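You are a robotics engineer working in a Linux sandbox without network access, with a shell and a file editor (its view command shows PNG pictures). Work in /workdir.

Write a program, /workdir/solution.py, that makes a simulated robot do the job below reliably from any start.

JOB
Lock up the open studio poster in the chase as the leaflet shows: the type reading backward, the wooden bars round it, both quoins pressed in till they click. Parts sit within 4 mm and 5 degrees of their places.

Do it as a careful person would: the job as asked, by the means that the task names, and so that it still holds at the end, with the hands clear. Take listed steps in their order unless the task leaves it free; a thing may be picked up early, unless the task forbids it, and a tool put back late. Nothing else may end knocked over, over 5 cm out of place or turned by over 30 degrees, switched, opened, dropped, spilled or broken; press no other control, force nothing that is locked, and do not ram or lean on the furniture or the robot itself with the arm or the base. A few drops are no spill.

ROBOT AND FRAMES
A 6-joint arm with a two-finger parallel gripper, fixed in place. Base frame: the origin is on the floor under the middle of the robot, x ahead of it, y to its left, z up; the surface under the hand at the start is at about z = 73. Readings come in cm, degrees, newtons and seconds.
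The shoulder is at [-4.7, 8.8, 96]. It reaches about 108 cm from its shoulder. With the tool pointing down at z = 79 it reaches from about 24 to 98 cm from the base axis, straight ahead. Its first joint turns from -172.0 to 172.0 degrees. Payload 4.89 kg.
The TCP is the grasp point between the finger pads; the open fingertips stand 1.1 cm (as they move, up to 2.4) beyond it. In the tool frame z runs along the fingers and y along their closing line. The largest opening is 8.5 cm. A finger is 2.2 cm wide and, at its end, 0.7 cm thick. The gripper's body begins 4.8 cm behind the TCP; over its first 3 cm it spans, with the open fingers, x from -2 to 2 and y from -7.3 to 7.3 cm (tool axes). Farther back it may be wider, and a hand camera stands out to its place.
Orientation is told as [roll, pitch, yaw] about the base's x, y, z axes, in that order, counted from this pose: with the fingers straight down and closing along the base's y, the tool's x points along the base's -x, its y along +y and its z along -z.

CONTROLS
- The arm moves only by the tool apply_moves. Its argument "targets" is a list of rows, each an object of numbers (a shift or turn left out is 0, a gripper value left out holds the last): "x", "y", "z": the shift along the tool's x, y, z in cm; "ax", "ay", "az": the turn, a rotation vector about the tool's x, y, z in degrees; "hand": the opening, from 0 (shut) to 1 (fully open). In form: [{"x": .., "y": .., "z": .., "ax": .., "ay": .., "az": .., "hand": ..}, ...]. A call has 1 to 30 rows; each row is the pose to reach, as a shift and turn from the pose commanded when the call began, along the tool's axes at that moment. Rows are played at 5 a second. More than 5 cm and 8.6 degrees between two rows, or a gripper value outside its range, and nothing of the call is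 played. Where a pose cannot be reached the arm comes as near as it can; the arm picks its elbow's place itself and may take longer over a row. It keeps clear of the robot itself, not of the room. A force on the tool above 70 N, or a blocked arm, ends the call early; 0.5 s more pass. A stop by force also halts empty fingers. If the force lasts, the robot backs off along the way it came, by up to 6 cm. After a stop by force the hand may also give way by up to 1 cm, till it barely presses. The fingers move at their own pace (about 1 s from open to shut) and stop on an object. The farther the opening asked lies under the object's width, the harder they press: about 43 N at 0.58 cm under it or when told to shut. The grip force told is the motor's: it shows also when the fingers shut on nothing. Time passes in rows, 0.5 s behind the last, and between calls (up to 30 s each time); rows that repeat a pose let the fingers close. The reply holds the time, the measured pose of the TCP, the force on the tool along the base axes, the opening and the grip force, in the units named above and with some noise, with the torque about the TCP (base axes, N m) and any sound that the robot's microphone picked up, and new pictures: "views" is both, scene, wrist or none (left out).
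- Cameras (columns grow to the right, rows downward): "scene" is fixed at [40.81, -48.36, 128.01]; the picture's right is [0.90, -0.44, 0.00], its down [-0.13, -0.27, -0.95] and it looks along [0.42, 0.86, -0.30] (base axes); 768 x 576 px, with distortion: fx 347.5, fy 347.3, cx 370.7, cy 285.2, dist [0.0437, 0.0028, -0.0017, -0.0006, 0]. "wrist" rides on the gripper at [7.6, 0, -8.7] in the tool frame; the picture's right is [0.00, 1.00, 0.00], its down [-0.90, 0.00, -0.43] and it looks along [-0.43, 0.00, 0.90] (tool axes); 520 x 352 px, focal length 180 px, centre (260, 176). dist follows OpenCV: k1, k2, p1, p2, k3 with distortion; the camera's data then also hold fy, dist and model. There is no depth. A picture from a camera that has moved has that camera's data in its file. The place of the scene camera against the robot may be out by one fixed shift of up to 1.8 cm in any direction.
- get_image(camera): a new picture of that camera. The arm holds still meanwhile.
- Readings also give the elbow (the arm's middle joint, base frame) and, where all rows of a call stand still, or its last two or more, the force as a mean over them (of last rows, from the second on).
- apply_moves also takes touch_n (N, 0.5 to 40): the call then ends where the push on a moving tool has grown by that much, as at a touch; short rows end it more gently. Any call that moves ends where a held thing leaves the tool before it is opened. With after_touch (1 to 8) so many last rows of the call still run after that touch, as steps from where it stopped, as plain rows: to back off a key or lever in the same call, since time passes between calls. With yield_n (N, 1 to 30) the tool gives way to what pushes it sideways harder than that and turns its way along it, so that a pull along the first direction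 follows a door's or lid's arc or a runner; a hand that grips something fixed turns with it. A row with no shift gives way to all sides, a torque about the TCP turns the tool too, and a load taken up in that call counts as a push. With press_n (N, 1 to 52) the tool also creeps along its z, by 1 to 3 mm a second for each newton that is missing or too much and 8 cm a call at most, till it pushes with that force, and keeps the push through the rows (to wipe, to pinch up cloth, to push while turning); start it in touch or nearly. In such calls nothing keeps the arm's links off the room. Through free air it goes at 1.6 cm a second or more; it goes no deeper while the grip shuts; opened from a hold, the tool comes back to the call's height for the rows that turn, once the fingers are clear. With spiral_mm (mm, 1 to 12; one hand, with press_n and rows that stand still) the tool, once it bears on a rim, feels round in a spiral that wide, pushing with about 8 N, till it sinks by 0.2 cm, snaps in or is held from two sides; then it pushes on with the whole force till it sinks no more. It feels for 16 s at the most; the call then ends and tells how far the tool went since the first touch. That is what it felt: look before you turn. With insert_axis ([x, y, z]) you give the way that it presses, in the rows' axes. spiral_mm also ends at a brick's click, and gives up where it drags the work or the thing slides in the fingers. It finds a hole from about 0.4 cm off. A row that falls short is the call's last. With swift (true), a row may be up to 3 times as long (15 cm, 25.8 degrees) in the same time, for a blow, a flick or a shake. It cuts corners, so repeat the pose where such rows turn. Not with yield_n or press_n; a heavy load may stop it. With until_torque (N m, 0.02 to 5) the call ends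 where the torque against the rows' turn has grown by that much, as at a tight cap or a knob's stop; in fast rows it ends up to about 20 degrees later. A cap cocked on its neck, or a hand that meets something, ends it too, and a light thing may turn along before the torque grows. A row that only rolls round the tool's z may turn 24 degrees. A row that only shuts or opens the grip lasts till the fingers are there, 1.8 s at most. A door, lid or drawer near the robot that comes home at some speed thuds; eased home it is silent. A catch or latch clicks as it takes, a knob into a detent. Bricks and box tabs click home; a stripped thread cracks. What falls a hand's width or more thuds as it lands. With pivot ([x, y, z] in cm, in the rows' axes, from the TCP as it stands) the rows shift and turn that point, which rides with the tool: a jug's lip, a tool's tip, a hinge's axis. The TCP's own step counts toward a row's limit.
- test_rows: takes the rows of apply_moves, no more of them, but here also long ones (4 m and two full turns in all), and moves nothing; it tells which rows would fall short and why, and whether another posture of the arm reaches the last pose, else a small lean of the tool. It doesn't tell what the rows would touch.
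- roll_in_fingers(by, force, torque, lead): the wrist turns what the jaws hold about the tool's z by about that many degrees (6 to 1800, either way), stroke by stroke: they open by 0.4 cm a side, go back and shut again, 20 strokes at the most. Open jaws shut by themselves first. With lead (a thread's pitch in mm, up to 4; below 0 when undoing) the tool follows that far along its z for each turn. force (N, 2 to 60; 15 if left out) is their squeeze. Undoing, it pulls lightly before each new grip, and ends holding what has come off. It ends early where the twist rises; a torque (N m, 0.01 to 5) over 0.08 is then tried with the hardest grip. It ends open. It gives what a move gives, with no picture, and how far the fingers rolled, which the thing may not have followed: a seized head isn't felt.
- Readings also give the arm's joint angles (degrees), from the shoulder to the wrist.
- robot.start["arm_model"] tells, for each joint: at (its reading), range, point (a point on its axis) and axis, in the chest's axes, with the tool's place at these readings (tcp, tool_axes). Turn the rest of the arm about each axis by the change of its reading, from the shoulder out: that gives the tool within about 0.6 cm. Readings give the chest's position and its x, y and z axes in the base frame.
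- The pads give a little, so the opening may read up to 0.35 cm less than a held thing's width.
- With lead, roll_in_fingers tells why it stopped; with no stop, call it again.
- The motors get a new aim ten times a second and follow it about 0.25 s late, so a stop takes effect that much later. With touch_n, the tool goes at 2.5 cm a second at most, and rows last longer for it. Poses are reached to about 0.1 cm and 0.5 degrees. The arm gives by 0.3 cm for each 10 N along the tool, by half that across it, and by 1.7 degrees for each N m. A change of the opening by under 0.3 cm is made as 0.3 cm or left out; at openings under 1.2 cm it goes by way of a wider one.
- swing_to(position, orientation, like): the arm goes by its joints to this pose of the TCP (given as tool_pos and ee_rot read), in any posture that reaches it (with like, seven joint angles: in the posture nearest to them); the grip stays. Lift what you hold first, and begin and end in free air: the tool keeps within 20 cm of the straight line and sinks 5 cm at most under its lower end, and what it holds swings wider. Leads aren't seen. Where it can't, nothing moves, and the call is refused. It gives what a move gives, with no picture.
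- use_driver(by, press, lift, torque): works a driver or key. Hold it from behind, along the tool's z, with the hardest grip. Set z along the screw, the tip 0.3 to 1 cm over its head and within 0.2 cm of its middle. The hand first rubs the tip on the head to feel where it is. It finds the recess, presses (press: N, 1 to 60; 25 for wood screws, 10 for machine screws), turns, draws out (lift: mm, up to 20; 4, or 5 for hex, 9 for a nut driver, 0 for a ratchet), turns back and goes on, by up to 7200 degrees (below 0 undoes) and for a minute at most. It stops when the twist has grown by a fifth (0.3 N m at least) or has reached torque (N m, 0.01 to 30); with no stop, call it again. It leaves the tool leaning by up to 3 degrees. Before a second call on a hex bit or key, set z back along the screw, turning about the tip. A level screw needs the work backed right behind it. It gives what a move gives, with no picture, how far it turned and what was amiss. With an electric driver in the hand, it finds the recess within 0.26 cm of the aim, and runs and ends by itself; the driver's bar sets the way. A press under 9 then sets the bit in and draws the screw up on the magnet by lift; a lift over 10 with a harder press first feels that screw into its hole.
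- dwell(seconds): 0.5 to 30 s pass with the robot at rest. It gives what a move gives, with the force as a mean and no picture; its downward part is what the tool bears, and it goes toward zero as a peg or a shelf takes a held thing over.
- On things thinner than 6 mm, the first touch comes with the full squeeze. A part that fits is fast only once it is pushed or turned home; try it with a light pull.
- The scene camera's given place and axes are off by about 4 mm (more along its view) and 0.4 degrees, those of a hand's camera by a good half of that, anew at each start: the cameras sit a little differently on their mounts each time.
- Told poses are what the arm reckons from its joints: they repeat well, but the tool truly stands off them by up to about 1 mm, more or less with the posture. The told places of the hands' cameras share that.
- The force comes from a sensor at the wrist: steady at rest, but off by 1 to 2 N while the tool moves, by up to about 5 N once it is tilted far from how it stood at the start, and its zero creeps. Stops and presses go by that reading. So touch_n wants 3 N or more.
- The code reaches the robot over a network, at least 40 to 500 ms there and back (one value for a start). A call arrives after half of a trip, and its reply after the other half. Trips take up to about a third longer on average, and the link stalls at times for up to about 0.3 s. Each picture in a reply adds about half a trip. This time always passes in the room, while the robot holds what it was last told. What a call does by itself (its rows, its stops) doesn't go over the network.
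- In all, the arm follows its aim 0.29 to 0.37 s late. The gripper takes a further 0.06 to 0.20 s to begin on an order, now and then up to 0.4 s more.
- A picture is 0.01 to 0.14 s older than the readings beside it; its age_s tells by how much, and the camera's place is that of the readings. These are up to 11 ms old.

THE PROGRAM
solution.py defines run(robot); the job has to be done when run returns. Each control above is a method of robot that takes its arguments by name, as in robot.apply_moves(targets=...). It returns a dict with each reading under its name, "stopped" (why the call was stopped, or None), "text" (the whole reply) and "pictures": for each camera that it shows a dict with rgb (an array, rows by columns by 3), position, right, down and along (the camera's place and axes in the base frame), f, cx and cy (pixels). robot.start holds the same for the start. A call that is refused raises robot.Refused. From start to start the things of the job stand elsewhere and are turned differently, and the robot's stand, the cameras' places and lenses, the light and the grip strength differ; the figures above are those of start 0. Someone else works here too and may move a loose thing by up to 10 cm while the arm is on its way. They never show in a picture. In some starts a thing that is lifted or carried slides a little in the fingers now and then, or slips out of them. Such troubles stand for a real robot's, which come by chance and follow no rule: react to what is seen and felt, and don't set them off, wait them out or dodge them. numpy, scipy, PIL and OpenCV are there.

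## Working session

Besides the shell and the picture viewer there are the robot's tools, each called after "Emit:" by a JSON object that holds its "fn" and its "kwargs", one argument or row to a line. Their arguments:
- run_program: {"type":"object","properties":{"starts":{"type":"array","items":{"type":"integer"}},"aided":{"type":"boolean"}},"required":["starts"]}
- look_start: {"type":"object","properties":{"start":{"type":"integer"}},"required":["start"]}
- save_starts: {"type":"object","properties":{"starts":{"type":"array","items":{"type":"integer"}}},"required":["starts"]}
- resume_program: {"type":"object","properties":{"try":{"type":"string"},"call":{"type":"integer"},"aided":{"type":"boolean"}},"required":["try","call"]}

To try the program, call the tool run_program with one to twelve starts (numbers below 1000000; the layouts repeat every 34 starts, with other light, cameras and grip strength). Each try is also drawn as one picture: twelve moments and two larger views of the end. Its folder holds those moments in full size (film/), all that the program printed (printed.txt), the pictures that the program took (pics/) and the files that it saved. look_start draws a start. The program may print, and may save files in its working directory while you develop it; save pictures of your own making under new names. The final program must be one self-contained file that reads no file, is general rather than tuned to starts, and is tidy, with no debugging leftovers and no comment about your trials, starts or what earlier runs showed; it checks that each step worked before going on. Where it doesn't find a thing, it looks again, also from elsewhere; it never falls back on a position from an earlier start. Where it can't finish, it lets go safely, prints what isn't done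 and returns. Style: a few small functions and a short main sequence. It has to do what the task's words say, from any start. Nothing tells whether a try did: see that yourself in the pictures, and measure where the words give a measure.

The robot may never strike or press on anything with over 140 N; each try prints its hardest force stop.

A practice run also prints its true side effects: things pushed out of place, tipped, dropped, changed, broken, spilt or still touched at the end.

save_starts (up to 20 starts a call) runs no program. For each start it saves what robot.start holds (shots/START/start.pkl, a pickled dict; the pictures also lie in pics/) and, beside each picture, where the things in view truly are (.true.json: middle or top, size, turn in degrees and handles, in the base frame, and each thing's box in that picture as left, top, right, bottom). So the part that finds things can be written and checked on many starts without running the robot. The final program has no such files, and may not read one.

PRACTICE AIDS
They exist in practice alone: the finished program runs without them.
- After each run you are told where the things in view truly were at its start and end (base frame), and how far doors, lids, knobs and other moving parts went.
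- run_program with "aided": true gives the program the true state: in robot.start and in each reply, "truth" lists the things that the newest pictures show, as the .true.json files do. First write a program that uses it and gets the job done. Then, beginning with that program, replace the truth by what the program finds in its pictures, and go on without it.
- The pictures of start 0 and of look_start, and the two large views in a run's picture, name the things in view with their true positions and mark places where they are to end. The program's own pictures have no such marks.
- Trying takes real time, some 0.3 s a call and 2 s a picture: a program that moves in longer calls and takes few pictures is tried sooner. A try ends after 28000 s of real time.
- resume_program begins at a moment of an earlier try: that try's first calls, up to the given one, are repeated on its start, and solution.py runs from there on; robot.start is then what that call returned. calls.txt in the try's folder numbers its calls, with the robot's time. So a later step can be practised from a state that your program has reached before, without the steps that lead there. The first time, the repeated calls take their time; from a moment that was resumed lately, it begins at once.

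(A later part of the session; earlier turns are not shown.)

```bash
cd /workdir; ls; wc -l src/*.py; cat build.sh; cat src/a_models.py src/b_arm.py
```

```text
build.sh
dev
pics
runs
shots
solution.py
src
src_v012
src_v016
src_v024
src_v026
start0
  153 src/a_models.py
   88 src/b_arm.py
  195 src/c_vision.py
  297 src/d_parts.py
  178 src/e_bench.py
  336 src/f_handle.py
  185 src/g_main.py
 1432 total
#!/bin/bash
# [DROP=p] build.sh [state.pkl]
cd /workdir; cat src/[a-g]_*.py dev/shim.py > solution.py
[ -n "$DROP" ] && echo "_DROP_P = $DROP" >> solution.py
if [ -n "$1" ]; then python - "$1" >> solution.py <<'P'
import sys,zlib,base64
print("import zlib as _z, base64 as _b\n_RESUME = _pk.loads(_z.decompress(_b.b64decode(%r)))"%base64.b64encode(zlib.compress(open(sys.argv[1],'rb').read())))
P
fi
python -c "exec(open('solution.py').read(),{})"
"""Lock up the OPEN STUDIO poster forme in the chase, step by step as the leaflet shows.

Units are cm, degrees and newtons; poses are 4 x 4 matrices.
Chase frame: origin in the middle of the bed, x along the lines of type, y away from the quoins.
Part frames: origin in the middle of the underside, axes as the part lies in the chase.
Hand frame: origin at the TCP, x away from the camera, y along the closing line, z up the fingers.
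"""
import functools
import itertools

import cv2
import numpy as np
from scipy.optimize import least_squares
from scipy.spatial.transform import Rotation


class Trouble(Exception):
    """A step that did not work."""


# ---------------------------------------------------------------- geometry

def pose(x=0.0, y=0.0, z=0.0, yaw=0.0, pitch=0.0, roll=0.0):
    cy, cp, cr = np.cos(np.radians([yaw, pitch, roll]))
    sy, sp, sr = np.sin(np.radians([yaw, pitch, roll]))
    return np.array([[cy * cp, cy * sp * sr - sy * cr, cy * sp * cr + sy * sr, x],
                     [sy * cp, sy * sp * sr + cy * cr, sy * sp * cr - cy * sr, y],
                     [-sp, cp * sr, cp * cr, z],
                     [0, 0, 0, 1]])


def unpose(T):
    """The arguments of pose() that give T."""
    angles = [np.arctan2(T[1, 0], T[0, 0]), -np.arcsin(np.clip(T[2, 0], -1, 1)), np.arctan2(T[2, 1], T[2, 2])]
    return np.r_[T[:3, 3], np.degrees(angles)]


inv = np.linalg.inv


def apply(T, points):
    return np.asarray(points, float) @ T[:3, :3].T + T[:3, 3]


def wrap(angle, period=360):
    return (angle + period / 2) % period - period / 2


def raised(T, height):
    return pose(z=height) @ T


def corners(box):
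    return np.array(list(itertools.product(*zip(*box))), float)


# ---------------------------------------------------------------- the parts

class Shape:
    """A rigid thing made of boxes (low corner, high corner), with an optional raised letter on the first box."""

    def __init__(self, name, colour, boxes, letter=(), symmetric=True):
        self.name, self.colour, self.symmetric = name, colour, symmetric
        self.boxes = np.array(boxes, float)
        self.size = self.boxes[0, 1] - self.boxes[0, 0]
        self.letter = [np.array(ring, float) for ring in letter]
        self.solids = list(self.boxes)
        if letter:
            points = np.vstack(self.letter)
            self.solids.append([np.r_[points.min(0), 0], np.r_[points.max(0), self.size[2] + RELIEF]])
        self.corners = np.vstack([corners(box) for box in self.solids])
        samples = []
        for (x0, y0, z0), (x1, y1, z1) in self.boxes:
            samples += edge_samples([(x0, y0), (x1, y0), (x1, y1), (x0, y1)], z0, z1, 1)
        for ring in self.letter:
            samples += edge_samples(ring, self.size[2], self.size[2] + RELIEF, -1)
        self.points, self.tangents, self.faces_a, self.faces_b, self.signs = map(np.array, zip(*samples))


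def edge_samples(ring, z0, z1, sign):
    """Points on the edges of a prism over an anticlockwise ring, with their direction and both faces' normals."""
    ring, up, samples = np.array(ring, float), np.array([0.0, 0, 1]), []
    steps = np.roll(ring, -1, 0) - ring
    along = np.c_[steps / np.linalg.norm(steps, axis=1)[:, None], np.zeros(len(ring))]
    out = np.cross(along, up)
    for i, start in enumerate(ring):
        edges = [(np.r_[start, z0], np.r_[steps[i], 0], out[i], -up), (np.r_[start, z1], np.r_[steps[i], 0], out[i], up),
                 (np.r_[start, z0], up * (z1 - z0), out[i], out[i - 1])]
        for origin, step, face_a, face_b in edges:
            length = np.linalg.norm(step)
            if length > 0.45:
                count = int(np.clip(length / 0.3, 1, 40))
                for s in np.linspace(0.22, length - 0.22, count) if count > 1 else [length / 2]:
                    samples.append((origin + step * s / length, step / length, face_a, face_b, sign))
    return samples


def slab(width, depth, height, z=0.0):
    return (-width / 2, -depth / 2, z), (width / 2, depth / 2, z + height)


def half_turned(points):
    return points + [(-x, -y) for x, y in points]


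def octagon(x, y, cut):
    return half_turned([(x, cut - y), (x, y - cut), (x - cut, y), (cut - x, y)])


def block(name, width, *letter, symmetric=False):
    return Shape(name, "wood", [slab(width, 5.0, 2.0)], letter, symmetric)


RELIEF = 0.3
STAR = block("star", 3.0, [((0.72, 1.43)[k % 2] * np.cos(k * np.pi / 6), (0.72, 1.43)[k % 2] * np.sin(k * np.pi / 6))
                           for k in range(12)], symmetric=True)
TYPE_O = block("letter O", 4.2, octagon(1.9, 2.3, 0.82), octagon(1.15, 1.55, 0.38)[::-1], symmetric=True)
TYPE_I = block("letter I", 1.8, half_turned([(0.375, -2.3), (0.375, 2.3)]), symmetric=True)
TYPE_N = block("letter N", 4.6, half_turned([(-2.1, -2.3), (-1.35, -2.3), (-1.35, -1.93), (1.35, 0.77), (1.35, -2.3),
                                             (2.1, -2.3)]), symmetric=True)
TYPE_S = block("letter S", 3.4, half_turned([(1.5, 0.25), (1.5, 1.65), (0.8, 2.3), (-0.8, 2.3), (-1.5, 1.65), (-1.5, 0.85),
                                             (-0.75, 0.85), (-0.75, 1.33), (-0.5, 1.55), (0.5, 1.55), (0.75, 1.33),
                                             (0.75, 0.75)]), symmetric=True)
TYPE_P = block("letter P", 3.2, [(0.65, -2.3), (1.4, -2.3), (1.4, 2.3), (-0.55, 2.3), (-1.4, 1.45), (-1.4, 0.3),
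                                 (-0.55, -0.57), (0.65, -0.57)],
               [(0.65, 0.18), (-0.25, 0.18), (-0.65, 0.6), (-0.65, 1.15), (-0.25, 1.55), (0.65, 1.55)])
TYPE_E = block("letter E", 2.8, [(-1.2, -2.3), (1.2, -2.3), (1.2, 2.3), (-1.2, 2.3), (-1.2, 1.55), (0.45, 1.55), (0.45, 0.375),
                                 (-0.85, 0.375), (-0.85, -0.375), (0.45, -0.375), (0.45, -1.55), (-1.2, -1.55)])
TYPE_T = block("letter T", 3.6, [(-0.375, -2.3), (0.375, -2.3), (0.375, 1.55), (1.6, 1.55), (1.6, 2.3), (-1.6, 2.3),
                                 (-1.6, 1.55), (-0.375, 1.55)])
TYPE_U = block("letter U", 3.8, [(-0.9, -2.3), (0.9, -2.3), (1.7, -1.5), (1.7, 2.3), (0.95, 2.3), (0.95, -1.17), (0.57, -1.55),
                                 (-0.57, -1.55), (-0.95, -1.17), (-0.95, 2.3), (-1.7, 2.3), (-1.7, -1.5)])
TYPE_D = block("letter D", 4.0, [(-0.75, -2.3), (1.8, -2.3), (1.8, 2.3), (-0.75, 2.3), (-1.8, 1.25), (-1.8, -1.25)],
               [(1.05, -1.55), (-0.42, -1.55), (-1.05, -0.92), (-1.05, 0.92), (-0.42, 1.55), (1.05, 1.55)])
BAR = Shape("furniture bar", "red", [slab(20.8, 2.0, 1.6)])
REGLET = Shape("reglet", "wood", [slab(20.8, 1.2, 1.6)])
STICK = Shape("side stick", "brown", [slab(16.8, 1.6, 1.6)])
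QUOIN = Shape("quoin", "brass", [slab(5.0, 1.6, 1.4), slab(3.6, 1.2, 0.8, z=1.4)])

UPPER_LINE = [STAR, TYPE_N, TYPE_E, TYPE_P, TYPE_O, STAR]
LOWER_LINE = [TYPE_O, TYPE_I, TYPE_D, TYPE_U, TYPE_T, TYPE_S]
BLOCKS = list(dict.fromkeys(UPPER_LINE + LOWER_LINE))

HALF_X, HALF_Y, WALL, WALL_TOP, BED = 12.15, 8.53, 1.35, 1.2, 0.6
RIBS, RIB_LENGTH = (-8.75, -3.25, 3.25, 8.75), 1.4
OUTER_X, OUTER_Y = HALF_X + WALL, HALF_Y + WALL
CHASE = Shape("chase", "grey", [((-OUTER_X, y, 0), (OUTER_X, y + WALL, WALL_TOP)) for y in (HALF_Y, -OUTER_Y)]
              + [((x, -OUTER_Y, 0), (x + WALL, OUTER_Y, WALL_TOP)) for x in (HALF_X, -OUTER_X)]
              + [((x - 0.18, -HALF_Y, 0), (x + 0.18, RIB_LENGTH - HALF_Y, WALL_TOP)) for x in RIBS])
CHASE.solids.append(slab(2 * OUTER_X, 2 * OUTER_Y, BED, z=-BED))
LEAFLET = Shape("leaflet", "grey", [((-21, 0, 0), (21, 20, 33))])
LEAFLET_LEAN, TABLE_Z = 29, 73.0
SHAPES, TABLE_HALF = BLOCKS + [BAR, REGLET, STICK, QUOIN], (60, 48)


# ---------------------------------------------------------------- the arm

OPEN, PAD = 8.5, 1.1
BASE_AXIS, SHOULDER_Z, SIDE_OFFSET, WRIST_LINK, HAND_LENGTH, ARM_LENGTH = np.array([6.0, 0]), 96.0, 13.4, 10.0, 24.2, 80.8


def tip_length(opening):
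    """How far the fingertips stand beyond the TCP."""
    return np.interp(opening, [0, 1.7, 3.4, 5.1, 6.8, OPEN], [2.40, 2.44, 2.33, 2.06, 1.67, 1.10])


def bearing(point):
    """The first joint's angle that puts the wrist over a point."""
    x, y = point[:2] - BASE_AXIS
    return np.degrees(np.arctan2(y, x) - np.arcsin(SIDE_OFFSET / max(np.hypot(x, y), SIDE_OFFSET)))


def reachable(hand, slack=0.0):
    wrist = apply(hand, [0, 0, HAND_LENGTH])
    plane = pose(*BASE_AXIS, SHOULDER_Z, bearing(wrist))
    link = np.cross(plane[:3, 1], hand[:3, 2])
    link /= np.linalg.norm(link)
    forearm_end = apply(inv(plane), wrist - WRIST_LINK * link)
    last_joint = np.degrees(np.arccos(np.clip(link @ hand[:3, 0], -1, 1)))
    return 20 < forearm_end[0] and np.hypot(forearm_end[0], forearm_end[2]) < ARM_LENGTH + slack and last_joint < 166 + 2 * slack


def unwound(hand):
    """The arguments of pose() for a hand, with the yaw that the last joint reaches without passing its stop."""
    values = unpose(hand)
    facing = bearing(apply(hand, [0, 0, HAND_LENGTH]))
    values[3] = facing + wrap(values[3] - facing)
    return values


class Arm:
    """Moves the hand to poses in the base frame, never winding the wrist through its stop."""

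    def __init__(self, robot):
        self.robot, self.reply, self.grip = robot, robot.start, OPEN
        self.aim = self.hand

    @property
    def hand(self):
        return pose(*self.reply["tool_pos"], *self.reply["ee_rot"][::-1])

    @property
    def opening(self):
        return self.reply["gripper_width"]

    def move(self, goal, grip=None, step=4.0, hold=0, **options):
        """Go to a pose in steps of at most `step` cm. Tells whether the hand got there unhindered."""
        start, end = unwound(self.aim), unwound(goal)
        count = int(max(1, np.ceil(np.linalg.norm((end - start)[:3]) / step), np.ceil(np.linalg.norm((end - start)[3:]) / 8)))
        if count + hold > 30:
            return (self.move(pose(*(start + end) / 2), grip, step, **options)
                    and self.move(goal, grip, step, hold, **options))
        self.grip = self.grip if grip is None else float(np.clip(grip, 0, OPEN))
        rows = []
        for i in range(1, count + hold + 1):
            delta = inv(self.aim) @ pose(*(start + (end - start) * min(1, i / count)))
            values = np.r_[delta[:3, 3], Rotation.from_matrix(delta[:3, :3]).as_rotvec(degrees=True)] * ([-1, 1, -1] * 2)
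            rows.append(dict(zip(("x", "y", "z", "ax", "ay", "az"), values.tolist()), hand=self.grip / OPEN))
        try:
            self.reply = self.robot.apply_moves(targets=rows, **options)
        except self.robot.Refused as refusal:
            raise Trouble(f"the robot refused a move ({refusal})") from refusal
        return self.track(start, end)

    def track(self, start, end):
        """Keep up with the pose that the robot takes as commanded, which the next rows count from."""
        now, way = unpose(self.hand), (end - start)[:3]
        if self.reply["stopped"] and way.any():
            end = start + (end - start) * np.clip((now - start)[:3] @ way / (way @ way), 0, 1)
        error = np.r_[(now - end)[:3], wrap((now - end)[3:])]
        astray = np.linalg.norm(error[:3]) > 1.5 or np.abs(error[3:]).max() > 4
        loaded = np.linalg.norm(self.reply["force"]) > 4.5
        self.aim = pose(*(end + error * (1 if astray else 0 if loaded else 0.2)))
        return not (self.reply["stopped"] or astray)

        self.move(self.aim, opening, hold=2)

    def feel(self, goal, force=4.0, step=0.15):
        """Creep toward a pose. Tells whether something was touched on the way."""
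        return not self.move(goal, step=step, touch_n=force)
```

```bash
cd /workdir; cat src/e_bench.py src/f_handle.py
```

```text
# ---------------------------------------------------------------- the bench

def lattice(box, spacing):
    axes = [np.linspace(low, high, int(np.ceil((high - low) / spacing)) + 1) for low, high in zip(*box)]
    return np.array(list(itertools.product(*axes)))


@functools.cache
def hand_points(opening):
    bulk = [((-10.5, -2.8, 7), (0, 2.8, 13)), ((-4, -5, 7.8), (4, 5, 18)), ((-6, -6, 18), (6, 6, 30))]
    return np.vstack([lattice(box, 0.56 if box[0, 2] < 0 else 1.1) for box in hand_boxes(opening)] + [lattice(box, 2.2) for box in bulk])


class Bench:
    """The arm and what is known of the table: the loose parts, the fixed things and the part in the hand."""

    def __init__(self, robot):
        self.arm, self.mount, self.white = Arm(robot), NOMINAL_MOUNT, None
        self.chase, self.table = None, TABLE_Z
        self.loose, self.fixed, self.leaflet, self.thwarted = [], [], [], []
        self.held, self.width = None, 0.0
        self.bare = np.zeros(plan_grid(pose(), 60, 40, 0.5).shape[:2], np.uint8)

    @property
    def holding(self):
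        return self.held is not None and self.arm.opening > self.width - 0.5

    def body(self, hand, opening=OPEN):
        """Points all over the hand and what it holds."""
        points = hand_points(round(opening, 1))
        if self.held:
            points = np.vstack([points, apply(self.held.T, self.held.shape.corners)])
        return apply(hand, points)

    def room(self, hand, opening, but=None):
        """How far the hand at a pose stays from everything; none at all if it cannot be there."""
        points = apply(hand, hand_points(round(opening, 1)))
        if not reachable(hand) or points[:, 2].min() < self.table + 0.1 or gap(points, self.leaflet) < 1.2:
            return 0.0
        return gap(points, [part for part in self.loose + self.fixed if part is not but])

    def shifted(self, T, x, y):
        """A pose moved along the axes of the chase."""
        return self.chase @ pose(x, y) @ inv(self.chase) @ T

    def lifted(self, hand):
        return raised(hand, max(0.0, self.table + 3.8 - self.body(hand, self.arm.grip)[:, 2].min()))

    def passes(self, way):
        """Whether a way of poses stays within reach and off the leaflet."""
        hands = [pose(*values) for a, b in zip(way, way[1:]) for values in np.linspace(unwound(a), unwound(b), 16)[1:-1]]
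        return all(reachable(hand, 0.7) and gap(self.body(hand), self.leaflet) > 1 for hand in hands)

    def ways(self, first, last):
        """Ways between two poses: straight, then by detours ever nearer the robot."""
        yield [first, last]
        for front, narrowing in ((4, 0), (4, -0.1), (14, 0.3)) if self.leaflet else ():
            places = [(hand, *(inv(self.chase) @ hand)[:2, 3]) for hand in (first, last)]
            yield [first, *[raised(self.shifted(hand, -narrowing * x, -max(0, y + front)), 1) for hand, x, y in places], last]

    def go(self, goal, grip=None, **options):
        """Travel to a pose, over the parts and in front of the leaflet."""
        ways = list(self.ways(self.lifted(self.arm.aim), self.lifted(goal)))
        way = next(filter(self.passes, ways), ways[-1])
        dbg_if(len(way) > 2, "detour", [w is way for w in ways], self.passes(way))
        stops = [hand for hand in way if min(abs(hand - other).max() for other in (self.arm.aim, goal)) > 0.05]
        if not (all(self.arm.move(hand) for hand in stops) and self.arm.move(goal, grip, **options)):
            raise Trouble("the arm was held up on its way")

    def picture(self, hand, grip=OPEN):
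        self.go(hand, grip, hold=2, views="wrist")
        view = View(self.arm, self.mount)
        if self.white is not None:
            view.white = self.white
            view.maps = colour_maps(view)
        return view

    def viewpoint(self, point, distance, yaw, pitches=(5, -5, -15, -25, -35)):
        """A pose from which the camera looks down at a point, leaning as far as it must."""
        for pitch in pitches:
            hand = pose(*point, yaw, pitch) @ pose(pitch=-8) @ pose(z=distance) @ pose(7.6, 0, -8.7, pitch=8)
            if self.room(hand, OPEN) > 1:
                return hand

    def pictures(self, aims):
        """Pictures, one after the other, for those arguments of viewpoint() that the hand can follow."""
        return (self.picture(hand) for hand in itertools.starmap(self.viewpoint, aims) if hand is not None)

    def look(self, hand):
        """Take a picture and bring the knowledge of the loose parts up to date. A nearer sight of a part counts for more."""
        view = self.picture(hand)

        def gone(part):
            uv = view.project(apply(part.T, part.shape.corners.mean(0) + np.outer([-0.3, 0, 0.3], [part.shape.size[0], 0, 0])))
            return sample(view.maps["table"], uv[None]).max() > 0.8

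        def credible(part):
            return (np.all(abs(apply(inv(self.chase), part.middle)[:2]) < TABLE_HALF)
                    and not any(thing.covers(part.middle) for thing in self.fixed + self.leaflet)
                    and not any(old.distance < part.distance - 2 and old.overlaps(part) for old in known))
        known = [part for part in self.loose if not gone(part)]
        seen = list(filter(credible, spot_parts(view, self.table)))
        self.loose = [old for old in known if not any(map(old.overlaps, seen))] + seen
        uv = view.project(plan_grid(self.chase @ pose(z=-BED), 60, 40, 0.5))
        in_sight = (sample(view.free, uv) > 0.99) & (uv[..., 1] < 250)
        self.bare[in_sight] = sample(cv2.medianBlur(view.maps["table"], 5), uv)[in_sight] > 0.5
        return view, seen

    def examine(self, shape, point, radius):
        """Look from three sides for a part of a shape that is not known yet, round a point."""
        point = np.r_[point[:2], self.table + 1]
        hands = [self.viewpoint(point, 18 + radius / 3, bearing(point) + turn, pitches)
                 for turn in range(-120, 121, 30) for pitches in ([25], [5], [-18, -30, -42])]
        stands = [(hand, (hand @ self.mount)[:2, 3], unwound(hand)[3]) for hand in hands if hand is not None]
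        yaw_now = unwound(self.arm.aim)[3]

        def merit(trio):
            _, eyes, yaws = zip(*trio)
            return np.sqrt(abs(np.linalg.det(np.diff(eyes, axis=0)))) - abs(np.diff([yaw_now, *yaws])).sum() / 60
        views = [self.picture(hand) for hand, _, _ in max(itertools.permutations(stands, 3), key=merit, default=[])]
        part = views and locate_part(views, shape, point, radius, self.fixed + self.loose + self.leaflet, self.table)
        dbg("examine", shape.name, [unpose(inv(self.chase) @ p.T).round(1).tolist() for p in [part] if p], part and truth_error(part))
        if part:
            part.examined = True
            self.loose.append(part)

    def survey(self, turn=0):
        """Look over the whole table afresh."""
        for part in self.loose:
            part.distance = 0 if part.examined else np.inf
        for x, y in ((0, -14), (-34, -14), (-34, 4), (-38, 24), (0, 12), (36, 18), (36, 0), (36, -14)):
            for back in (0, 6, 12):
                hand = self.viewpoint(apply(self.chase, [x, y - back, 0]), 27, unpose(self.chase)[3] + 90 - x / 3 + turn)
                if hand is not None:
                    self.look(hand)
                    break
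        dbg("survey", len(self.loose), sorted(p.shape.name[-1] if p.shape.letter else p.shape.name[:3] for p in self.loose))


def measure_chase(bench, chase):
    """Feel the height of the chase's bed and calibrate the camera on its outline. Tells whether that worked."""
    bench.go(chase @ pose(z=4, yaw=90), 0)
    if not bench.arm.feel(chase @ pose(z=1, yaw=90)):
        return False
    chase[2, 3] = bench.arm.hand[2, 3] - tip_length(0)
    views = list(bench.pictures((apply(chase, [x, y, 0]), distance, unpose(chase)[3] + turn, [pitch]) for turn, pitch, x, y, distance in (
        (-35, 0, -3, 0, 20), (25, 15, 0, 0, 17), (60, 5, 13, -6, 19), (70, 5, -13, 0, 19),
        (110, 5, 13, 0, 19), (120, 5, -13, -6, 19), (160, -10, 0, 0, 20), (215, 15, 3, 0, 17))))
    share, chase, mount = fit_chase(views, chase) if len(views) > 4 else (0, None, None)
    dbg("chase", unpose(chase), share, unpose(inv(NOMINAL_MOUNT) @ mount), len(views))
    if share > 0.45:
        bench.chase, bench.table, bench.mount, bench.fixed = chase, chase[2, 3] - BED, mount, [Part(CHASE, chase)]
        bench.white = np.median(hues(sample(views[1].rgb, views[1].project(plan_grid(chase, 6, 4, 1)))), axis=(0, 1))
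    return share > 0.45


def find_chase(bench):
    heading = table_bearing(bench.arm.reply["pictures"]["scene"])
    for view in bench.pictures((apply(pose(*BASE_AXIS, TABLE_Z, heading + turn), [distance, 0, 0]), 36, heading + turn)
                               for turn, distance in ((0, 60), (-15, 60), (15, 60), (0, 50), (-40, 55), (40, 55))):
        chase, score = spot_chase(view)
        share, chase, _ = fit_chase([view], chase)
        if score > 0.5 and share > 0.3 and measure_chase(bench, chase):
            return
    raise Trouble("the chase was not found")


def find_leaflet(bench):
    for view in bench.pictures((apply(bench.chase, [x, y, 0]), 30, unpose(bench.chase)[3] + 90, [-8])
                               for x, y in ((0, 12), (-8, 12), (8, 12), (0, 4))):
        foot, score = spot_leaflet(view, view.maps, bench.chase)
        dbg("leaflet", unpose(inv(bench.chase) @ foot), float(score))
        if score > 0.6:
            bench.leaflet = [Part(LEAFLET, foot @ pose(roll=-LEAFLET_LEAN))]
            return
    raise Trouble("the leaflet was not found")


# ---------------------------------------------------------------- taking and putting down

PUSH_HEIGHT = WALL_TOP + 0.11


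class Grasp:
    """A way to take a part: the hand's pose, the width held, the opening to come with, and what it is good for."""

    def __init__(self, hand, width, purpose, cost=0.0, way=()):
        self.hand, self.width, self.purpose, self.cost, self.way = hand, width, purpose, cost, way
        self.opening = width + 1.2

    def backed(self, distance):
        return self.hand @ pose(z=distance)


def fingers_at(T, width):
    """The hand's pose that has the middle of its fingertips at T."""
    return T @ pose(z=tip_length(width))


def side_frames(part):
    """Frames in the middle of a part's lowest face, one toward each side, each with the part's size along its axes."""
    axes, frame = part.T[:3, :3].T, np.eye(4)
    k = abs(axes[:, 2]).argmax()
    up = axes[k] * np.sign(axes[k, 2])
    frame[:3, :3] = np.c_[axes[k - 1], np.cross(up, axes[k - 1]), up]
    for turned in (frame @ pose(yaw=turn) for turn in (0, 90, 180, 270)):
        local = apply(inv(turned), part.corners)
        if np.ptp(local[:, 1]) < 7:
            yield turned @ pose(*(local.min(0) + local.max(0))[:2] / 2, local[:, 2].min()), np.ptp(local, axis=0)


def fitting_grasps(part, purpose):
    """The grips in which an upright part can go straight into the chase."""
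    shape = part.shape
    if shape is QUOIN:
        width, tip = 3.6, pose(z=1.68, yaw=90)
    elif shape is STICK:
        width, tip = 1.6, pose(x=1.46, z=1.0)
    else:
        width, tip = shape.size[1], pose(z=1.2 if shape.letter else 0.6 if shape is REGLET else 1.0)
    return [Grasp(fingers_at(part.T @ pose(yaw=turn) @ tip, width), width, purpose) for turn in (0, 180) if part.T[2, 2] > 0.7]


def righting_grasps(part):
    """The grips in which tilting the hand rolls a part over by a quarter turn, toward standing upright."""
    return [Grasp(fingers_at(frame @ pose(length / 2 - 1.17, 0, height / 2 - 0.18, pitch=-25), width), width, "right")
            for frame, (length, width, height) in side_frames(part) if -frame[:3, 0] @ part.T[:3, 2] > part.T[2, 2] + 0.5]


def rolling_grasps(part):
    """The ways in which the fingertips press on the upper rim of a bar that lies on its side, and follow it round."""
    grasps = []
    for (frame, (length, width, height)), yaw in itertools.product(side_frames(part), (90, -90)):
        rims = [apply(pose(y=width / 2, roll=-angle), [0, -height / 3, height - 0.18]) for angle in (0, 22, 44, 66)]
        way = [fingers_at(frame @ pose(0, y + PAD, z, yaw), OPEN) for _, y, z in rims]
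        if length > 10 and part.T[2, 2] < 0.7:
            grasps.append(Grasp(way[-1], OPEN - 1.4, "roll", way=way))
    return grasps


def fetching_grasps(part):
    """Grips, also leaning and shallow ones, that do to carry a part to a handier spot."""
    grasps = []
    for frame, (length, width, height) in side_frames(part):
        for slide, pitch, roll in itertools.product((0, -4, 4, -7.5, 7.5) if length > 10 else (0,), range(-30, 51, 10), (0, -12, 12)):
            lowest = 0.4 + PAD * np.sin(np.radians(abs(pitch))) + width * abs(roll) / 90
            for z in np.arange(lowest, max(lowest + 0.1, height - 0.25 - RELIEF * bool(part.shape.letter)), 0.43):
                tip = pose(slide - 0.4 * np.sin(np.radians(pitch)), 0, z, 0, pitch, roll)
                cost = 10 + abs(pitch) / 10 + abs(slide) + abs(roll) / 2 + 3 * (z - lowest)
                grasps.append(Grasp(fingers_at(frame @ tip, width), width, "fetch", cost))
    return grasps


def plan_grasp(bench, part, fetch=True):
    """The best grip for which there is reach and room, or None."""
    if part.lies_on(bench.table):
        grasps = fitting_grasps(part, "fit") + righting_grasps(part) + rolling_grasps(part)
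    else:
        grasps = fitting_grasps(part, "fetch")
    grasps += fetching_grasps(part) if fetch else []
    for grasp in grasps:
        grasp.cost += abs(wrap(unpose(grasp.hand)[3] - bearing(part.middle))) / 200
        grasp.cost += 20 * sum(np.linalg.norm(grasp.hand[:3, 3] - point) < 0.4 for point in bench.thwarted)
    for grasp in sorted(grasps, key=lambda grasp: grasp.cost):
        if reachable(grasp.hand) and reachable(bench.lifted(grasp.hand)) and bench.room(grasp.backed(7), OPEN, part) > 0.3:
            for grasp.opening, needed in ((grasp.width + 1.4, 0.3), (grasp.width + 0.6, 0.06)):
                if all(bench.room(grasp.backed(d), grasp.opening, part) > needed for d in (0, 1.5, 3)):
                    return grasp


def confirm(bench, part, grasp):
    """Hover over a part and look. Returns it as it now shows with a fresh grasp, if that is much the same as before."""
    must_read = part.shape.letter and grasp.purpose == "fit"
    bench.loose.remove(part)
    view, seen = (bench.picture(grasp.backed(7)), []) if part.examined and not must_read else bench.look(grasp.backed(7))
    if not must_read and not any(map(part.overlaps, seen)) and fit_lying([view], part) > 0.4:
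        seen = [part]
        bench.loose.append(part)
    elif part.examined and not any(other.shape is part.shape for other in seen):
        bench.examine(part.shape, part.middle, 11)
    for found in (found for found in seen if found.shape is part.shape):
        fresh = plan_grasp(bench, found)
        if fresh and abs(fresh.hand - grasp.hand)[:3, 3].max() < 1.5 and abs(fresh.hand - grasp.hand)[:3, :3].max() < 0.2:
            return found, fresh
    dbg("not confirmed", part.shape.name, [(p.shape.name, *unpose(inv(bench.chase) @ p.T)[[0, 1, 3, 5]].round(1).tolist()) for p in seen if np.linalg.norm(p.middle - grasp.hand[:3, 3]) < 15])


def approach(bench, shape):
    """Get the hand over a part of this shape, first of all one that has fallen. Returns the part and its grasp."""
    def effort(plan):
        part, grasp = plan
        return grasp.cost + np.linalg.norm(part.middle - bench.arm.aim[:3, 3]) / 10 + 100 * part.lies_on(bench.table) - 40 * part.examined
    searches = [lambda: bench.survey(25), lambda: bench.examine(shape, bench.chase[:3, 3], 17), lambda: bench.survey(-25), bench.survey]
    for _ in range(14):
        plans = [(part, plan_grasp(bench, part)) for part in bench.loose if part.shape is shape]
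        part, grasp = min((plan for plan in plans if plan[1]), key=effort, default=(None, None))
        if part is None and not searches:
            break
        if part is None:
            searches.pop(0)()
        elif not part.examined and (shape is QUOIN or part.T[2, 2] < 0.7):
            bench.loose.remove(part)
            bench.examine(shape, part.middle, 10)
        elif confirmed := confirm(bench, part, grasp):
            return confirmed
    raise Trouble(f"no {shape.name} was found within reach")


def grab(bench, part, grasp):
    """Close the fingers on a part and lift it."""
    arm = bench.arm
    dbg("grab", part.shape.name, grasp.purpose, unpose(inv(bench.chase) @ grasp.hand), truth_error(part))
    bench.loose.remove(part)
    bench.thwarted.append(grasp.hand[:3, 3])
    if not (arm.move(grasp.backed(2.6), grasp.opening, hold=3) and arm.move(grasp.hand, step=0.4, hold=1, touch_n=6)):
        arm.move(grasp.backed(3))
        raise Trouble(f"the fingers met something on their way to the {part.shape.name}")
    arm.set_grip(grasp.width - 0.7)
    if not -0.36 < arm.opening - grasp.width < 0.2:
        dbg("opening", arm.opening)
        arm.set_grip(grasp.opening)
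        raise Trouble(f"the fingers missed the {part.shape.name}")
    bench.held, bench.width, bench.thwarted = Part(part.shape, inv(grasp.hand) @ part.T), grasp.width, []
    if not arm.move(bench.lifted(grasp.hand), step=1.5):
        raise Trouble(f"the {part.shape.name} did not come up")


def check_hold(bench, hand):
    """Carry the held part to a pose and see there how it sits in the fingers: as it was taken, or slid down them."""
    held, view = bench.held, bench.picture(hand, None)

    def fit(axis, start):
        part = Part(held.shape, None)
        share = fit_part([view], part, lambda v: view.hand @ pose(y=v[1], yaw=v[2], **{axis: start + v[0]}) @ held.T,
                         [0.5, 0.03, 0.2], (7, 4, 2, 2), imaging=contrast)
        return share, inv(view.hand) @ part.T @ inv(held.T)
    share, shift = fit("x", 0)
    slid_share, slide = max(fit("z", 0), fit("z", -0.6), key=lambda result: result[0])
    dbg("hold", float(share), unpose(shift)[[0, 1, 3]], float(slid_share), unpose(slide)[1:4], bench.arm.opening)
    if not bench.holding:
        raise Trouble(f"the {held.shape.name} is no longer in the fingers")
    if slid_share > max(0.4, share - 0.03) and -0.9 < slide[2, 3] < -0.2:
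        held.T = slide @ held.T
    elif share > 0.4 and abs(shift[0, 3]) < 0.22:
        held.T = pose(*unpose(shift) / 2) @ held.T
    else:
        raise Trouble(f"the {held.shape.name} has shifted in the fingers")


def release(bench):
    """Open the fingers a little and rise."""
    arm = bench.arm
    arm.set_grip(bench.width + 0.5)
    bench.held = None
    arm.move(arm.aim @ pose(z=2.5), step=1)


def free_spots(bench, shape):
    """Points on the table with bare table all round, the handiest first."""
    grid = plan_grid(bench.chase @ pose(z=-BED), 60, 40, 0.5)
    room = cv2.distanceTransform(bench.bare, cv2.DIST_L2, 3) / 2
    handy = (abs(np.linalg.norm(grid[..., :2] - BASE_AXIS, axis=2) - 63) < 17) & (room > 3)
    handy[1::2], handy[:, 1::2] = False, False
    cost = np.linalg.norm(grid[handy] - bench.arm.aim[:3, 3], axis=1) - 8 * np.minimum(room[handy], shape.size[0] / 2 + 4)
    return grid[handy][np.argsort(cost)][::3]


def on_bare_table(bench, part):
    cells = apply(inv(bench.chase), apply(part.T, lattice(part.shape.boxes[0] + [[-1, -1, 0], [1, 1, 0]], 1)))[:, :2]
    return sample(bench.bare, ((cells + [60, 40]) * 2)[None]).min() > 0


def set_aside(bench, righting):
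    """Put the held part on the table, stood up if asked, where the grip that it needs next has room."""
    arm, held = bench.arm, bench.held
    attitude = unpose(arm.aim @ pose(pitch=90 * righting) @ held.T)[4:]
    lying = resting(held.shape, *90 * np.round(attitude[::-1] / 90))
    for spot, turn in itertools.product(free_spots(bench, held.shape)[:80], range(0, 360, 30)):
        part = Part(held.shape, pose(*spot, unpose(bench.chase)[3] + turn) @ lying)
        hand = part.T @ inv(held.T)
        hand = hand @ pose(z=-tip_length(bench.width)) @ pose(pitch=-max(0, unpose(hand)[4] - 60)) @ pose(z=tip_length(bench.width))
        hand = raised(hand, bench.table + 0.12 - bench.body(hand, bench.width)[:, 2].min())
        if (abs(wrap(unpose(hand)[3] - bearing(spot))) < 130 and on_bare_table(bench, part)
                and min(bench.room(hand, bench.width + 1), bench.room(bench.lifted(hand), OPEN)) > 0.6 and plan_grasp(bench, part, False)):
            break
    else:
        raise Trouble(f"there is no room to put the {held.shape.name} down")
    dbg("aside", unpose(inv(bench.chase) @ hand))
    bench.go(bench.lifted(hand))
    arm.move(raised(hand, 1), step=1.5)
    arm.feel(hand, step=0.25)
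    release(bench)
    bench.loose.append(part)


def roll_over(bench, part, grasp):
    """Roll a bar off its side with the fingertips, and see how it lies then."""
    bench.loose.remove(part)
    bench.go(raised(grasp.way[0], 2), OPEN, hold=2)
    if bench.arm.feel(raised(grasp.way[0], -0.4)):
        for hand in grasp.way:
            bench.arm.move(hand, step=0.2, hold=1)
            dbg("NOTE roll", unpose(inv(hand) @ bench.arm.hand)[:3], bench.arm.reply["force"])
    bench.examine(part.shape, part.middle, 6)


def recover(bench, shape):
    """After a mishap with a part, put it down and tidy the forme if it is still held, or else see where it now lies."""
    arm = bench.arm
    arm.move(arm.aim, hold=2)
    if bench.holding:
        set_aside(bench, False)
        realign(bench, bench.fixed)
    else:
        bench.held, point = None, apply(arm.aim, [0, 0, -3])
        arm.move(raised(bench.lifted(arm.aim), 2))
        bench.examine(shape, point, 12)


def take(bench, shape):
    """Get a part into the hand, in the grip that puts it into the chase."""
    for _ in range(6):
        part, grasp = approach(bench, shape)
        if grasp.purpose == "roll":
            roll_over(bench, part, grasp)
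            continue
        grab(bench, part, grasp)
        if grasp.purpose == "fit":
            return
        set_aside(bench, grasp.purpose == "right")
    raise Trouble(f"the {shape.name} could not be brought into a fitting grip")


def lower(bench, hand):
    """Lower the held part toward a pose of the hand, as far as the fingers have room, trying beside it if it meets an edge."""
    arm = bench.arm
    drop = next((h for h in np.arange(0.03, 2, 0.03) if bench.room(raised(hand, h), bench.width + 0.5) > 0.08), 2)
    arm.move(raised(hand, 2.4 + drop / 2), hold=1)
    for x, y in ((0, 0), (0, -0.1), (0, 0.1), (0.07, -0.05), (-0.07, 0.05), (-0.07, -0.05), (0.07, 0.05), (0, -0.2), (0, 0.2)):
        nudged = bench.shifted(hand, x, y)
        if x or y:
            arm.move(raised(nudged, arm.hand[2, 3] - hand[2, 3] + 0.5), hold=1)
        blocked = arm.feel(raised(nudged, drop)) and arm.hand[2, 3] - hand[2, 3] > max(0.7, drop + 0.1)
        dbg("lay", float(drop), blocked, unpose(inv(hand) @ arm.hand), arm.reply["force"])
        if not bench.holding:
            break
        if not blocked:
            return
    raise Trouble(f"the {bench.held.shape.name} does not go into its place")


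def lay(bench, place):
    """Put the held part into its place in the chase. A side stick goes in end first and is slid up to the wall."""
    shape = bench.held.shape
    places = [place @ pose(yaw=turn) for turn in ((0, 180) if shape.symmetric else (0,))]
    target = min(places, key=lambda T: abs(wrap(unpose(T @ inv(bench.held.T))[3] - unpose(bench.chase)[3] - 80)))
    check_hold(bench, raised(target @ inv(bench.held.T), 3.4))
    lower(bench, target @ inv(bench.held.T) @ (pose(x=0.2, pitch=-4.5) if shape is STICK else pose()))
    if shape is STICK:
        met = bench.arm.feel(bench.shifted(bench.arm.aim, 0, -0.75), force=5, step=0.1)
        dbg("slide", met, unpose(inv(place) @ bench.arm.hand @ bench.held.T), bench.arm.reply["force"])
    release(bench)


def draw(bench, part, place):
    """Press on a part that lies on the bed, too close to others to be gripped, and draw it to its place."""
    arm, opening = bench.arm, np.clip(part.shape.size[0] - 2, 0, 7)
    motion = pose(*place[:2, 3], 0, wrap(unpose(inv(part.T) @ place)[3], 180)) @ pose(*-part.T[:2, 3])
    hands = [fingers_at(part.T @ pose(0, y, part.shape.corners[:, 2].max(), yaw), opening) for y in (0, -0.5, 0.5) for yaw in (90, -90)]
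    hand = max(hands, key=lambda hand: min(0.3, bench.room(hand, opening, part), bench.room(motion @ hand, opening, part)))
    bench.go(raised(hand, 2.2), opening, hold=3)
    if arm.feel(raised(hand, -0.7)) and arm.move(raised(arm.hand, -0.3), hold=2):
        dbg("NOTE pressing", arm.reply["force"])
        arm.move(motion @ arm.aim, step=0.1, hold=2)
    dbg("NOTE draw", unpose(inv(hand) @ arm.hand), arm.reply["force"], unpose(inv(place) @ part.T))


def pushing_hand(bench, x, y, heading, opening, height=PUSH_HEIGHT):
    """The pose in which the narrow sides of the fingers have come along a heading up to a point in the chase."""
    return fingers_at(bench.chase @ pose(x, y, height, heading) @ pose(x=-PAD), opening)


def push(bench, x, y, heading, opening, travel=1.1, height=PUSH_HEIGHT):
    """Push with the narrow sides of the fingers along a heading in the chase, so far and up to the point (x, y)."""
    end = pushing_hand(bench, x, y, heading, opening, height)
    start, arm = end @ pose(x=-travel), bench.arm
    bench.go(raised(start, 2.9 - height), opening, hold=2)
    if not arm.feel(start, step=0.4):
        met = arm.feel(end, force=9, step=0.2)
        dbg("push", x, y, heading, met, unpose(inv(end) @ arm.hand)[:3], arm.reply["force"])
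        arm.move(arm.aim @ pose(x=-0.4), hold=1)


def realign(bench, parts):
    """Push parts that are set back to where they should stand, from each open side."""
    dbg("NOTE realign", len(parts))
    for part in (part for part in parts if part.shape not in (CHASE, STICK, QUOIN)):
        (x, y), (length, width, _) = (inv(bench.chase) @ part.T)[:2, 3], part.shape.size
        for *side, span in ((x, y - width / 2, 90, length), (x - length / 2, y, 0, width), (x + length / 2, y, 180, width)):
            opening = np.clip(span - 2, 0, OPEN)
            if all(bench.room(pushing_hand(bench, *side, opening) @ pose(x=-back), opening) > 0.05 for back in (0.3, 1, 1.8)):
                push(bench, *side, opening, 1.8)


def tap(bench, part, x, y):
    """Touch the top of a part with the shut fingers. Returns how much higher it stands than it should."""
    top = apply(part.T, [x, y, part.shape.corners[:, 2].max()])
    top = fingers_at(pose(*top, unpose(bench.arm.aim)[3]), 0)
    bench.go(raised(top, 2.2), 0, hold=3)
    bench.arm.feel(raised(top, -0.7))
    dbg("top", unpose(inv(top) @ bench.arm.hand)[:3], bench.arm.reply["force"])
    return bench.arm.hand[2, 3] - top[2, 3]
```

```bash
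cd /workdir; cat src/g_main.py; cat dev/shim.py
```

```text
# ---------------------------------------------------------------- the job

LINE, SHIFT, PLAY, LEAD = 20.8, 0.2, 0.12, 0.18
TOP_BAR_Y, UPPER_Y, REGLET_Y, LOWER_Y, BOTTOM_BAR_Y = HALF_Y - np.array([1.0, 4.5, 7.6, 10.7, 14.2])
PUSH_UP = (0, BOTTOM_BAR_Y - 1 + 0.15, 90, OPEN)


def sighting(view, part):
    """A part as a picture shows it near its place, and the share of its outline that was found there."""
    seen = Part(part.shape, part.T)
    share = fit_lying([view], seen, wanted=part.shape.signs < 0 if part.shape.letter else True)
    dbg_if(share < 0.5 or not seen.is_at(part.T, 0.22, 2.5), "laid", float(share), unpose(inv(part.T) @ seen.T)[[0, 1, 3]], part.shape.name)
    return seen, share


def seen_seated(bench, part):
    """Look at a part just laid, and push it back if it stands out into the room of a later one."""
    seen, share = sighting(bench.picture(raised(bench.arm.aim, 3), OPEN), part)
    seated = share > 0.4 and seen.is_at(part.T, 0.35)
    if seated and np.linalg.norm(seen.corners - part.corners, axis=1).max() > 0.2:
        realign(bench, [part])
    return seated


def felt_seated(bench, stick):
    outward = np.sign(apply(inv(stick.T), bench.chase[:3, 3])[1]) * -0.45
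    return abs(tap(bench, stick, 1.46, outward)) < 0.3


def pressed_home(bench, quoin):
    """Press a quoin down till it clicks."""
    arm = bench.arm
    if not -0.2 < tap(bench, quoin, 0, 0) < 0.45:
        return False
    floor = arm.aim[2, 3] - 2.5
    while not arm.reply.get("heard") and arm.reply["force"][2] < 52 and arm.aim[2, 3] > floor:
        arm.move(raised(arm.aim, -0.25), hold=2)
    dbg("press", arm.reply["force"], arm.reply.get("heard"))
    clicked = bool(arm.reply.get("heard"))
    arm.move(raised(arm.hand, 2))
    return clicked


def put_in(bench, shape, x, y, yaw=0, seated=seen_seated):
    """Bring a part of this shape to a place in the chase, taking it up again till it sits there."""
    part = Part(shape, bench.chase @ pose(x, y, 0, yaw))
    for _ in range(6):
        try:
            near = next((other for other in bench.loose if other.shape is shape and other.is_at(part.T, 4, 20)), None)
            if near and (near.is_at(part.T, 0.35) or not plan_grasp(bench, near)):
                bench.loose.remove(near)
                if not near.is_at(part.T, 0.35):
                    draw(bench, near, part.T)
                bench.go(bench.lifted(fitting_grasps(part, "fit")[0].hand), OPEN)
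            else:
                take(bench, shape)
                lay(bench, part.T)
            if seated(bench, part):
                bench.fixed.append(part)
                return part
            dbg("TROUBLE not seated", shape.name)
            bench.examine(shape, part.middle, 6)
        except Trouble as trouble:
            dbg("TROUBLE", trouble, (bench.arm.reply["stopped"] or "")[:60])
            recover(bench, shape)
    raise Trouble(f"the {shape.name} could not be put in")


def type_in_place(bench):
    """Look whether every block that is set stands where it should, from a second side if need be."""
    doubtful = [part for part in bench.fixed if part.shape.letter]
    for view in bench.pictures((apply(bench.chase, [0, -1.5, 0]), 20, unpose(bench.chase)[3] + turn) for turn in (90, 20, 160)):
        for part in list(doubtful):
            seen, share = sighting(view, part)
            if share > 0.4 and seen.is_at(part.T, 0.35):
                doubtful.remove(part)
            elif share > 0.85:
                return False
        if not doubtful:
            return True
    return False


def close_up(bench, *pushes):
    """Push the parts together till the type shows where it should then be."""
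    for _ in range(3):
        for arguments in pushes:
            push(bench, *arguments)
        if type_in_place(bench):
            return
        realign(bench, bench.fixed)
    raise Trouble("the type does not close up")


def shift(bench, parts, x, y):
    for part in parts:
        part.T = bench.shifted(part.T, x, y)


def set_top_bar(bench):
    put_in(bench, BAR, SHIFT, TOP_BAR_Y - PLAY)


def set_line(bench, shapes, y):
    """Lay the blocks with room between them for the fingers' width, then push them together from both ends."""
    widths = np.array([shape.size[0] for shape in shapes])
    places = SHIFT + np.cumsum(widths) - (widths + LINE) / 2
    slack = np.cumsum(np.maximum(PLAY, PLAY + PAD + 0.1 - widths / 2))
    slack -= (slack[0] + slack[-1]) / 2
    parts = [put_in(bench, shape, x, y) for shape, x in zip(shapes, places + slack)]
    for part, x in zip(parts, slack):
        shift(bench, [part], -x, 0)
    close_up(bench, *[(SHIFT + side * LINE / 2, y, heading, 1.5) for side, heading in ((-1, 0), (1, 180))])
    return parts


def set_upper_line(bench):
    set_line(bench, UPPER_LINE, UPPER_Y - PLAY - LEAD)


def set_reglet(bench):
    reglet = put_in(bench, REGLET, SHIFT, REGLET_Y - 2)
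    shift(bench, [reglet], 0, 2)
    shift(bench, bench.fixed[1:-1], 0, PLAY)
    shift(bench, bench.fixed[2:-1], 0, LEAD)
    close_up(bench, (0, REGLET_Y - 0.6 + 0.05, 90, OPEN, 2.8, 0.25))


def set_lower_line(bench):
    set_line(bench, LOWER_LINE, LOWER_Y - LEAD)


def set_bottom_bar(bench):
    bar = put_in(bench, BAR, SHIFT, BOTTOM_BAR_Y - 0.33)
    shift(bench, [bar], 0, 0.33)
    shift(bench, bench.fixed[-7:-1], 0, LEAD)
    close_up(bench, PUSH_UP)


def set_sticks(bench):
    put_in(bench, STICK, -(HALF_X + LINE / 2 - SHIFT) / 2, 0, 90, felt_seated)
    shift(bench, bench.fixed[1:-1], 1.6 + LINE / 2 - HALF_X - SHIFT, 0)
    close_up(bench, *[(1.6 + LINE - HALF_X - 0.05, y, 180, 4.4) for y in (UPPER_Y, LOWER_Y)], PUSH_UP)
    put_in(bench, STICK, HALF_X - 0.95, 0, 90, felt_seated)
    close_up(bench, PUSH_UP)


def set_quoins(bench):
    for x in (-6, 6):
        put_in(bench, QUOIN, x, (BOTTOM_BAR_Y - 1 - HALF_Y) / 2, 0, pressed_home)


def check_forme(bench):
    if not type_in_place(bench):
        raise Trouble("the type has shifted")


def let_go(bench):
    """Put down what the hand holds and raise the hand clear."""
    arm = bench.arm
    if bench.holding:
        try:
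            set_aside(bench, False)
        except Trouble:
            arm.feel(raised(arm.aim, -8), step=0.4)
            release(bench)
    arm.move(raised(arm.aim, 6))


STEPS = [find_chase, find_leaflet, Bench.survey, set_top_bar, set_upper_line, set_reglet, set_lower_line, set_bottom_bar, set_sticks,
         set_quoins, check_forme]


def run(robot):
    bench = Bench(robot)
    for step in dbg_steps(bench, STEPS):
        try:
            step(bench)
        except Trouble as trouble:
            let_go(bench)
            print(f"Stopped: {trouble}. Not done:", ", ".join(left.__name__.replace("_", " ") for left in STEPS[STEPS.index(step):]))
            return
    print("The forme is locked up.")


# ================= DEV SHIM
import pickle as _pk, time as _tm, traceback as _tb
class _Log:
    def __init__(s, r):
        s._r = r; s.start = r.start; s.Refused = r.Refused; s.log = [("start", {}, r.start)]
    def __getattr__(s, name):
        def call(**kw):
            if _open_last[0]:
                kw["targets"][-1]["hand"] = _open_last[0]; _open_last[0] = False
            o = getattr(s._r, name)(**kw); s.log.append((name, kw, o)); return o
        return call
def dbg(*a):
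    with np.printoptions(suppress=True, linewidth=200):
        print(f"[{len(_L.log)-1}]", *[np.round(x, 2) if isinstance(x, (np.ndarray, float)) else x for x in a], file=_OUT, flush=True)
_run = run
def run(robot):
    global _L, _OUT
    _OUT = open('dbg.txt', 'w')
    _L = _Log(robot); t = _tm.process_time()
    try:
        _run(_L)
    except Exception:
        print(_tb.format_exc()[-500:]); _OUT.write(_tb.format_exc())
    finally:
        _pk.dump([(n, k, {a: b for a, b in o.items()}) for n, k, o in _L.log], open("log.pkl", "wb"))
        _OUT.close(); print("cpu", round(_tm.process_time() - t))
def truth_error(part):
    tr = _L.log[-1][2].get("truth") or []
    if not tr: return ""
    t = min(tr, key=lambda t: np.hypot(*(np.array(t["centre"][:2]) - part.middle[:2])))
    d = np.array(t["centre"][:2]) - part.middle[:2]
    if np.hypot(*d) > 2: return ""
    return "T(%.2f %.2f %.1f tilt %s z %.1f)" % (*d, wrap(t["yaw"] - unpose(part.T)[3], 180 if part.shape.symmetric else 360), t["tilt"], t["foot_top_z"][0])
_ALL = SHAPES + [CHASE, LEAFLET]
_KEPT = []
def dbg_keep(tag, view, shape, T):
    _KEPT.append((tag, len(_L.log) - 1, _ALL.index(shape), np.array(T)))
    _pk.dump(_KEPT, open("kept.pkl", "wb"))
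def dbg_steps(bench, steps):
    first = 0
    if _RESUME:
        first, st = _RESUME
        for k, v in st.items():
            setattr(bench, k, [Part(_ALL[i], np.array(T)) for i, T in v] if k in ("loose", "fixed", "leaflet") else v)
        bench.arm.grip = bench.arm.opening
    for i, step in list(enumerate(steps))[first:]:
        st = {k: [(_ALL.index(p.shape), p.T) for p in v] if k in ("loose", "fixed", "leaflet") else v for k, v in vars(bench).items() if k != "arm"}
        _pk.dump((i, st), open(f"state{i}.pkl", "wb"))
        dbg("STEP", i, step.__name__)
        yield step
_RESUME = None
def dbg_if(c, *a):
    if c: dbg(*a)
_DROP_P = 0
_dropped, _open_last, _rng = set(), [False], [None]
_check_hold = check_hold
def check_hold(bench, hand):
    arm = bench.arm
    if _rng[0] is None: _rng[0] = np.random.default_rng(int(abs(bench.chase[0, 3] * 1000 + bench.white[0] * 1e5)) + len(_L.log))
    rng, key = _rng[0], len(bench.fixed)
    if key not in _dropped:
        _dropped.add(key)
        if rng.random() < _DROP_P:
            a, b = unwound(bench.lifted(arm.aim)), unwound(bench.lifted(hand))
            way = [pose(*(a + (b - a) * f)) for f in np.linspace(0.05, 1, 60)]
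            way = [h for h in way if np.all(abs(apply(inv(bench.chase), h[:3, 3])[:2]) < [OUTER_X + 1.5, OUTER_Y + 1.5])]
            if way and bench.passes([pose(*a), pose(*b)]):
                _open_last[0] = (bench.width + 0.8) / OPEN
                goal = way[rng.integers(len(way))]
                arm.move(goal)
                dbg("NOTE drop", bench.held.shape.name, unpose(inv(bench.chase) @ goal @ bench.held.T)[:4].round(1))
                raise Trouble("induced drop")
    _check_hold(bench, hand)
```

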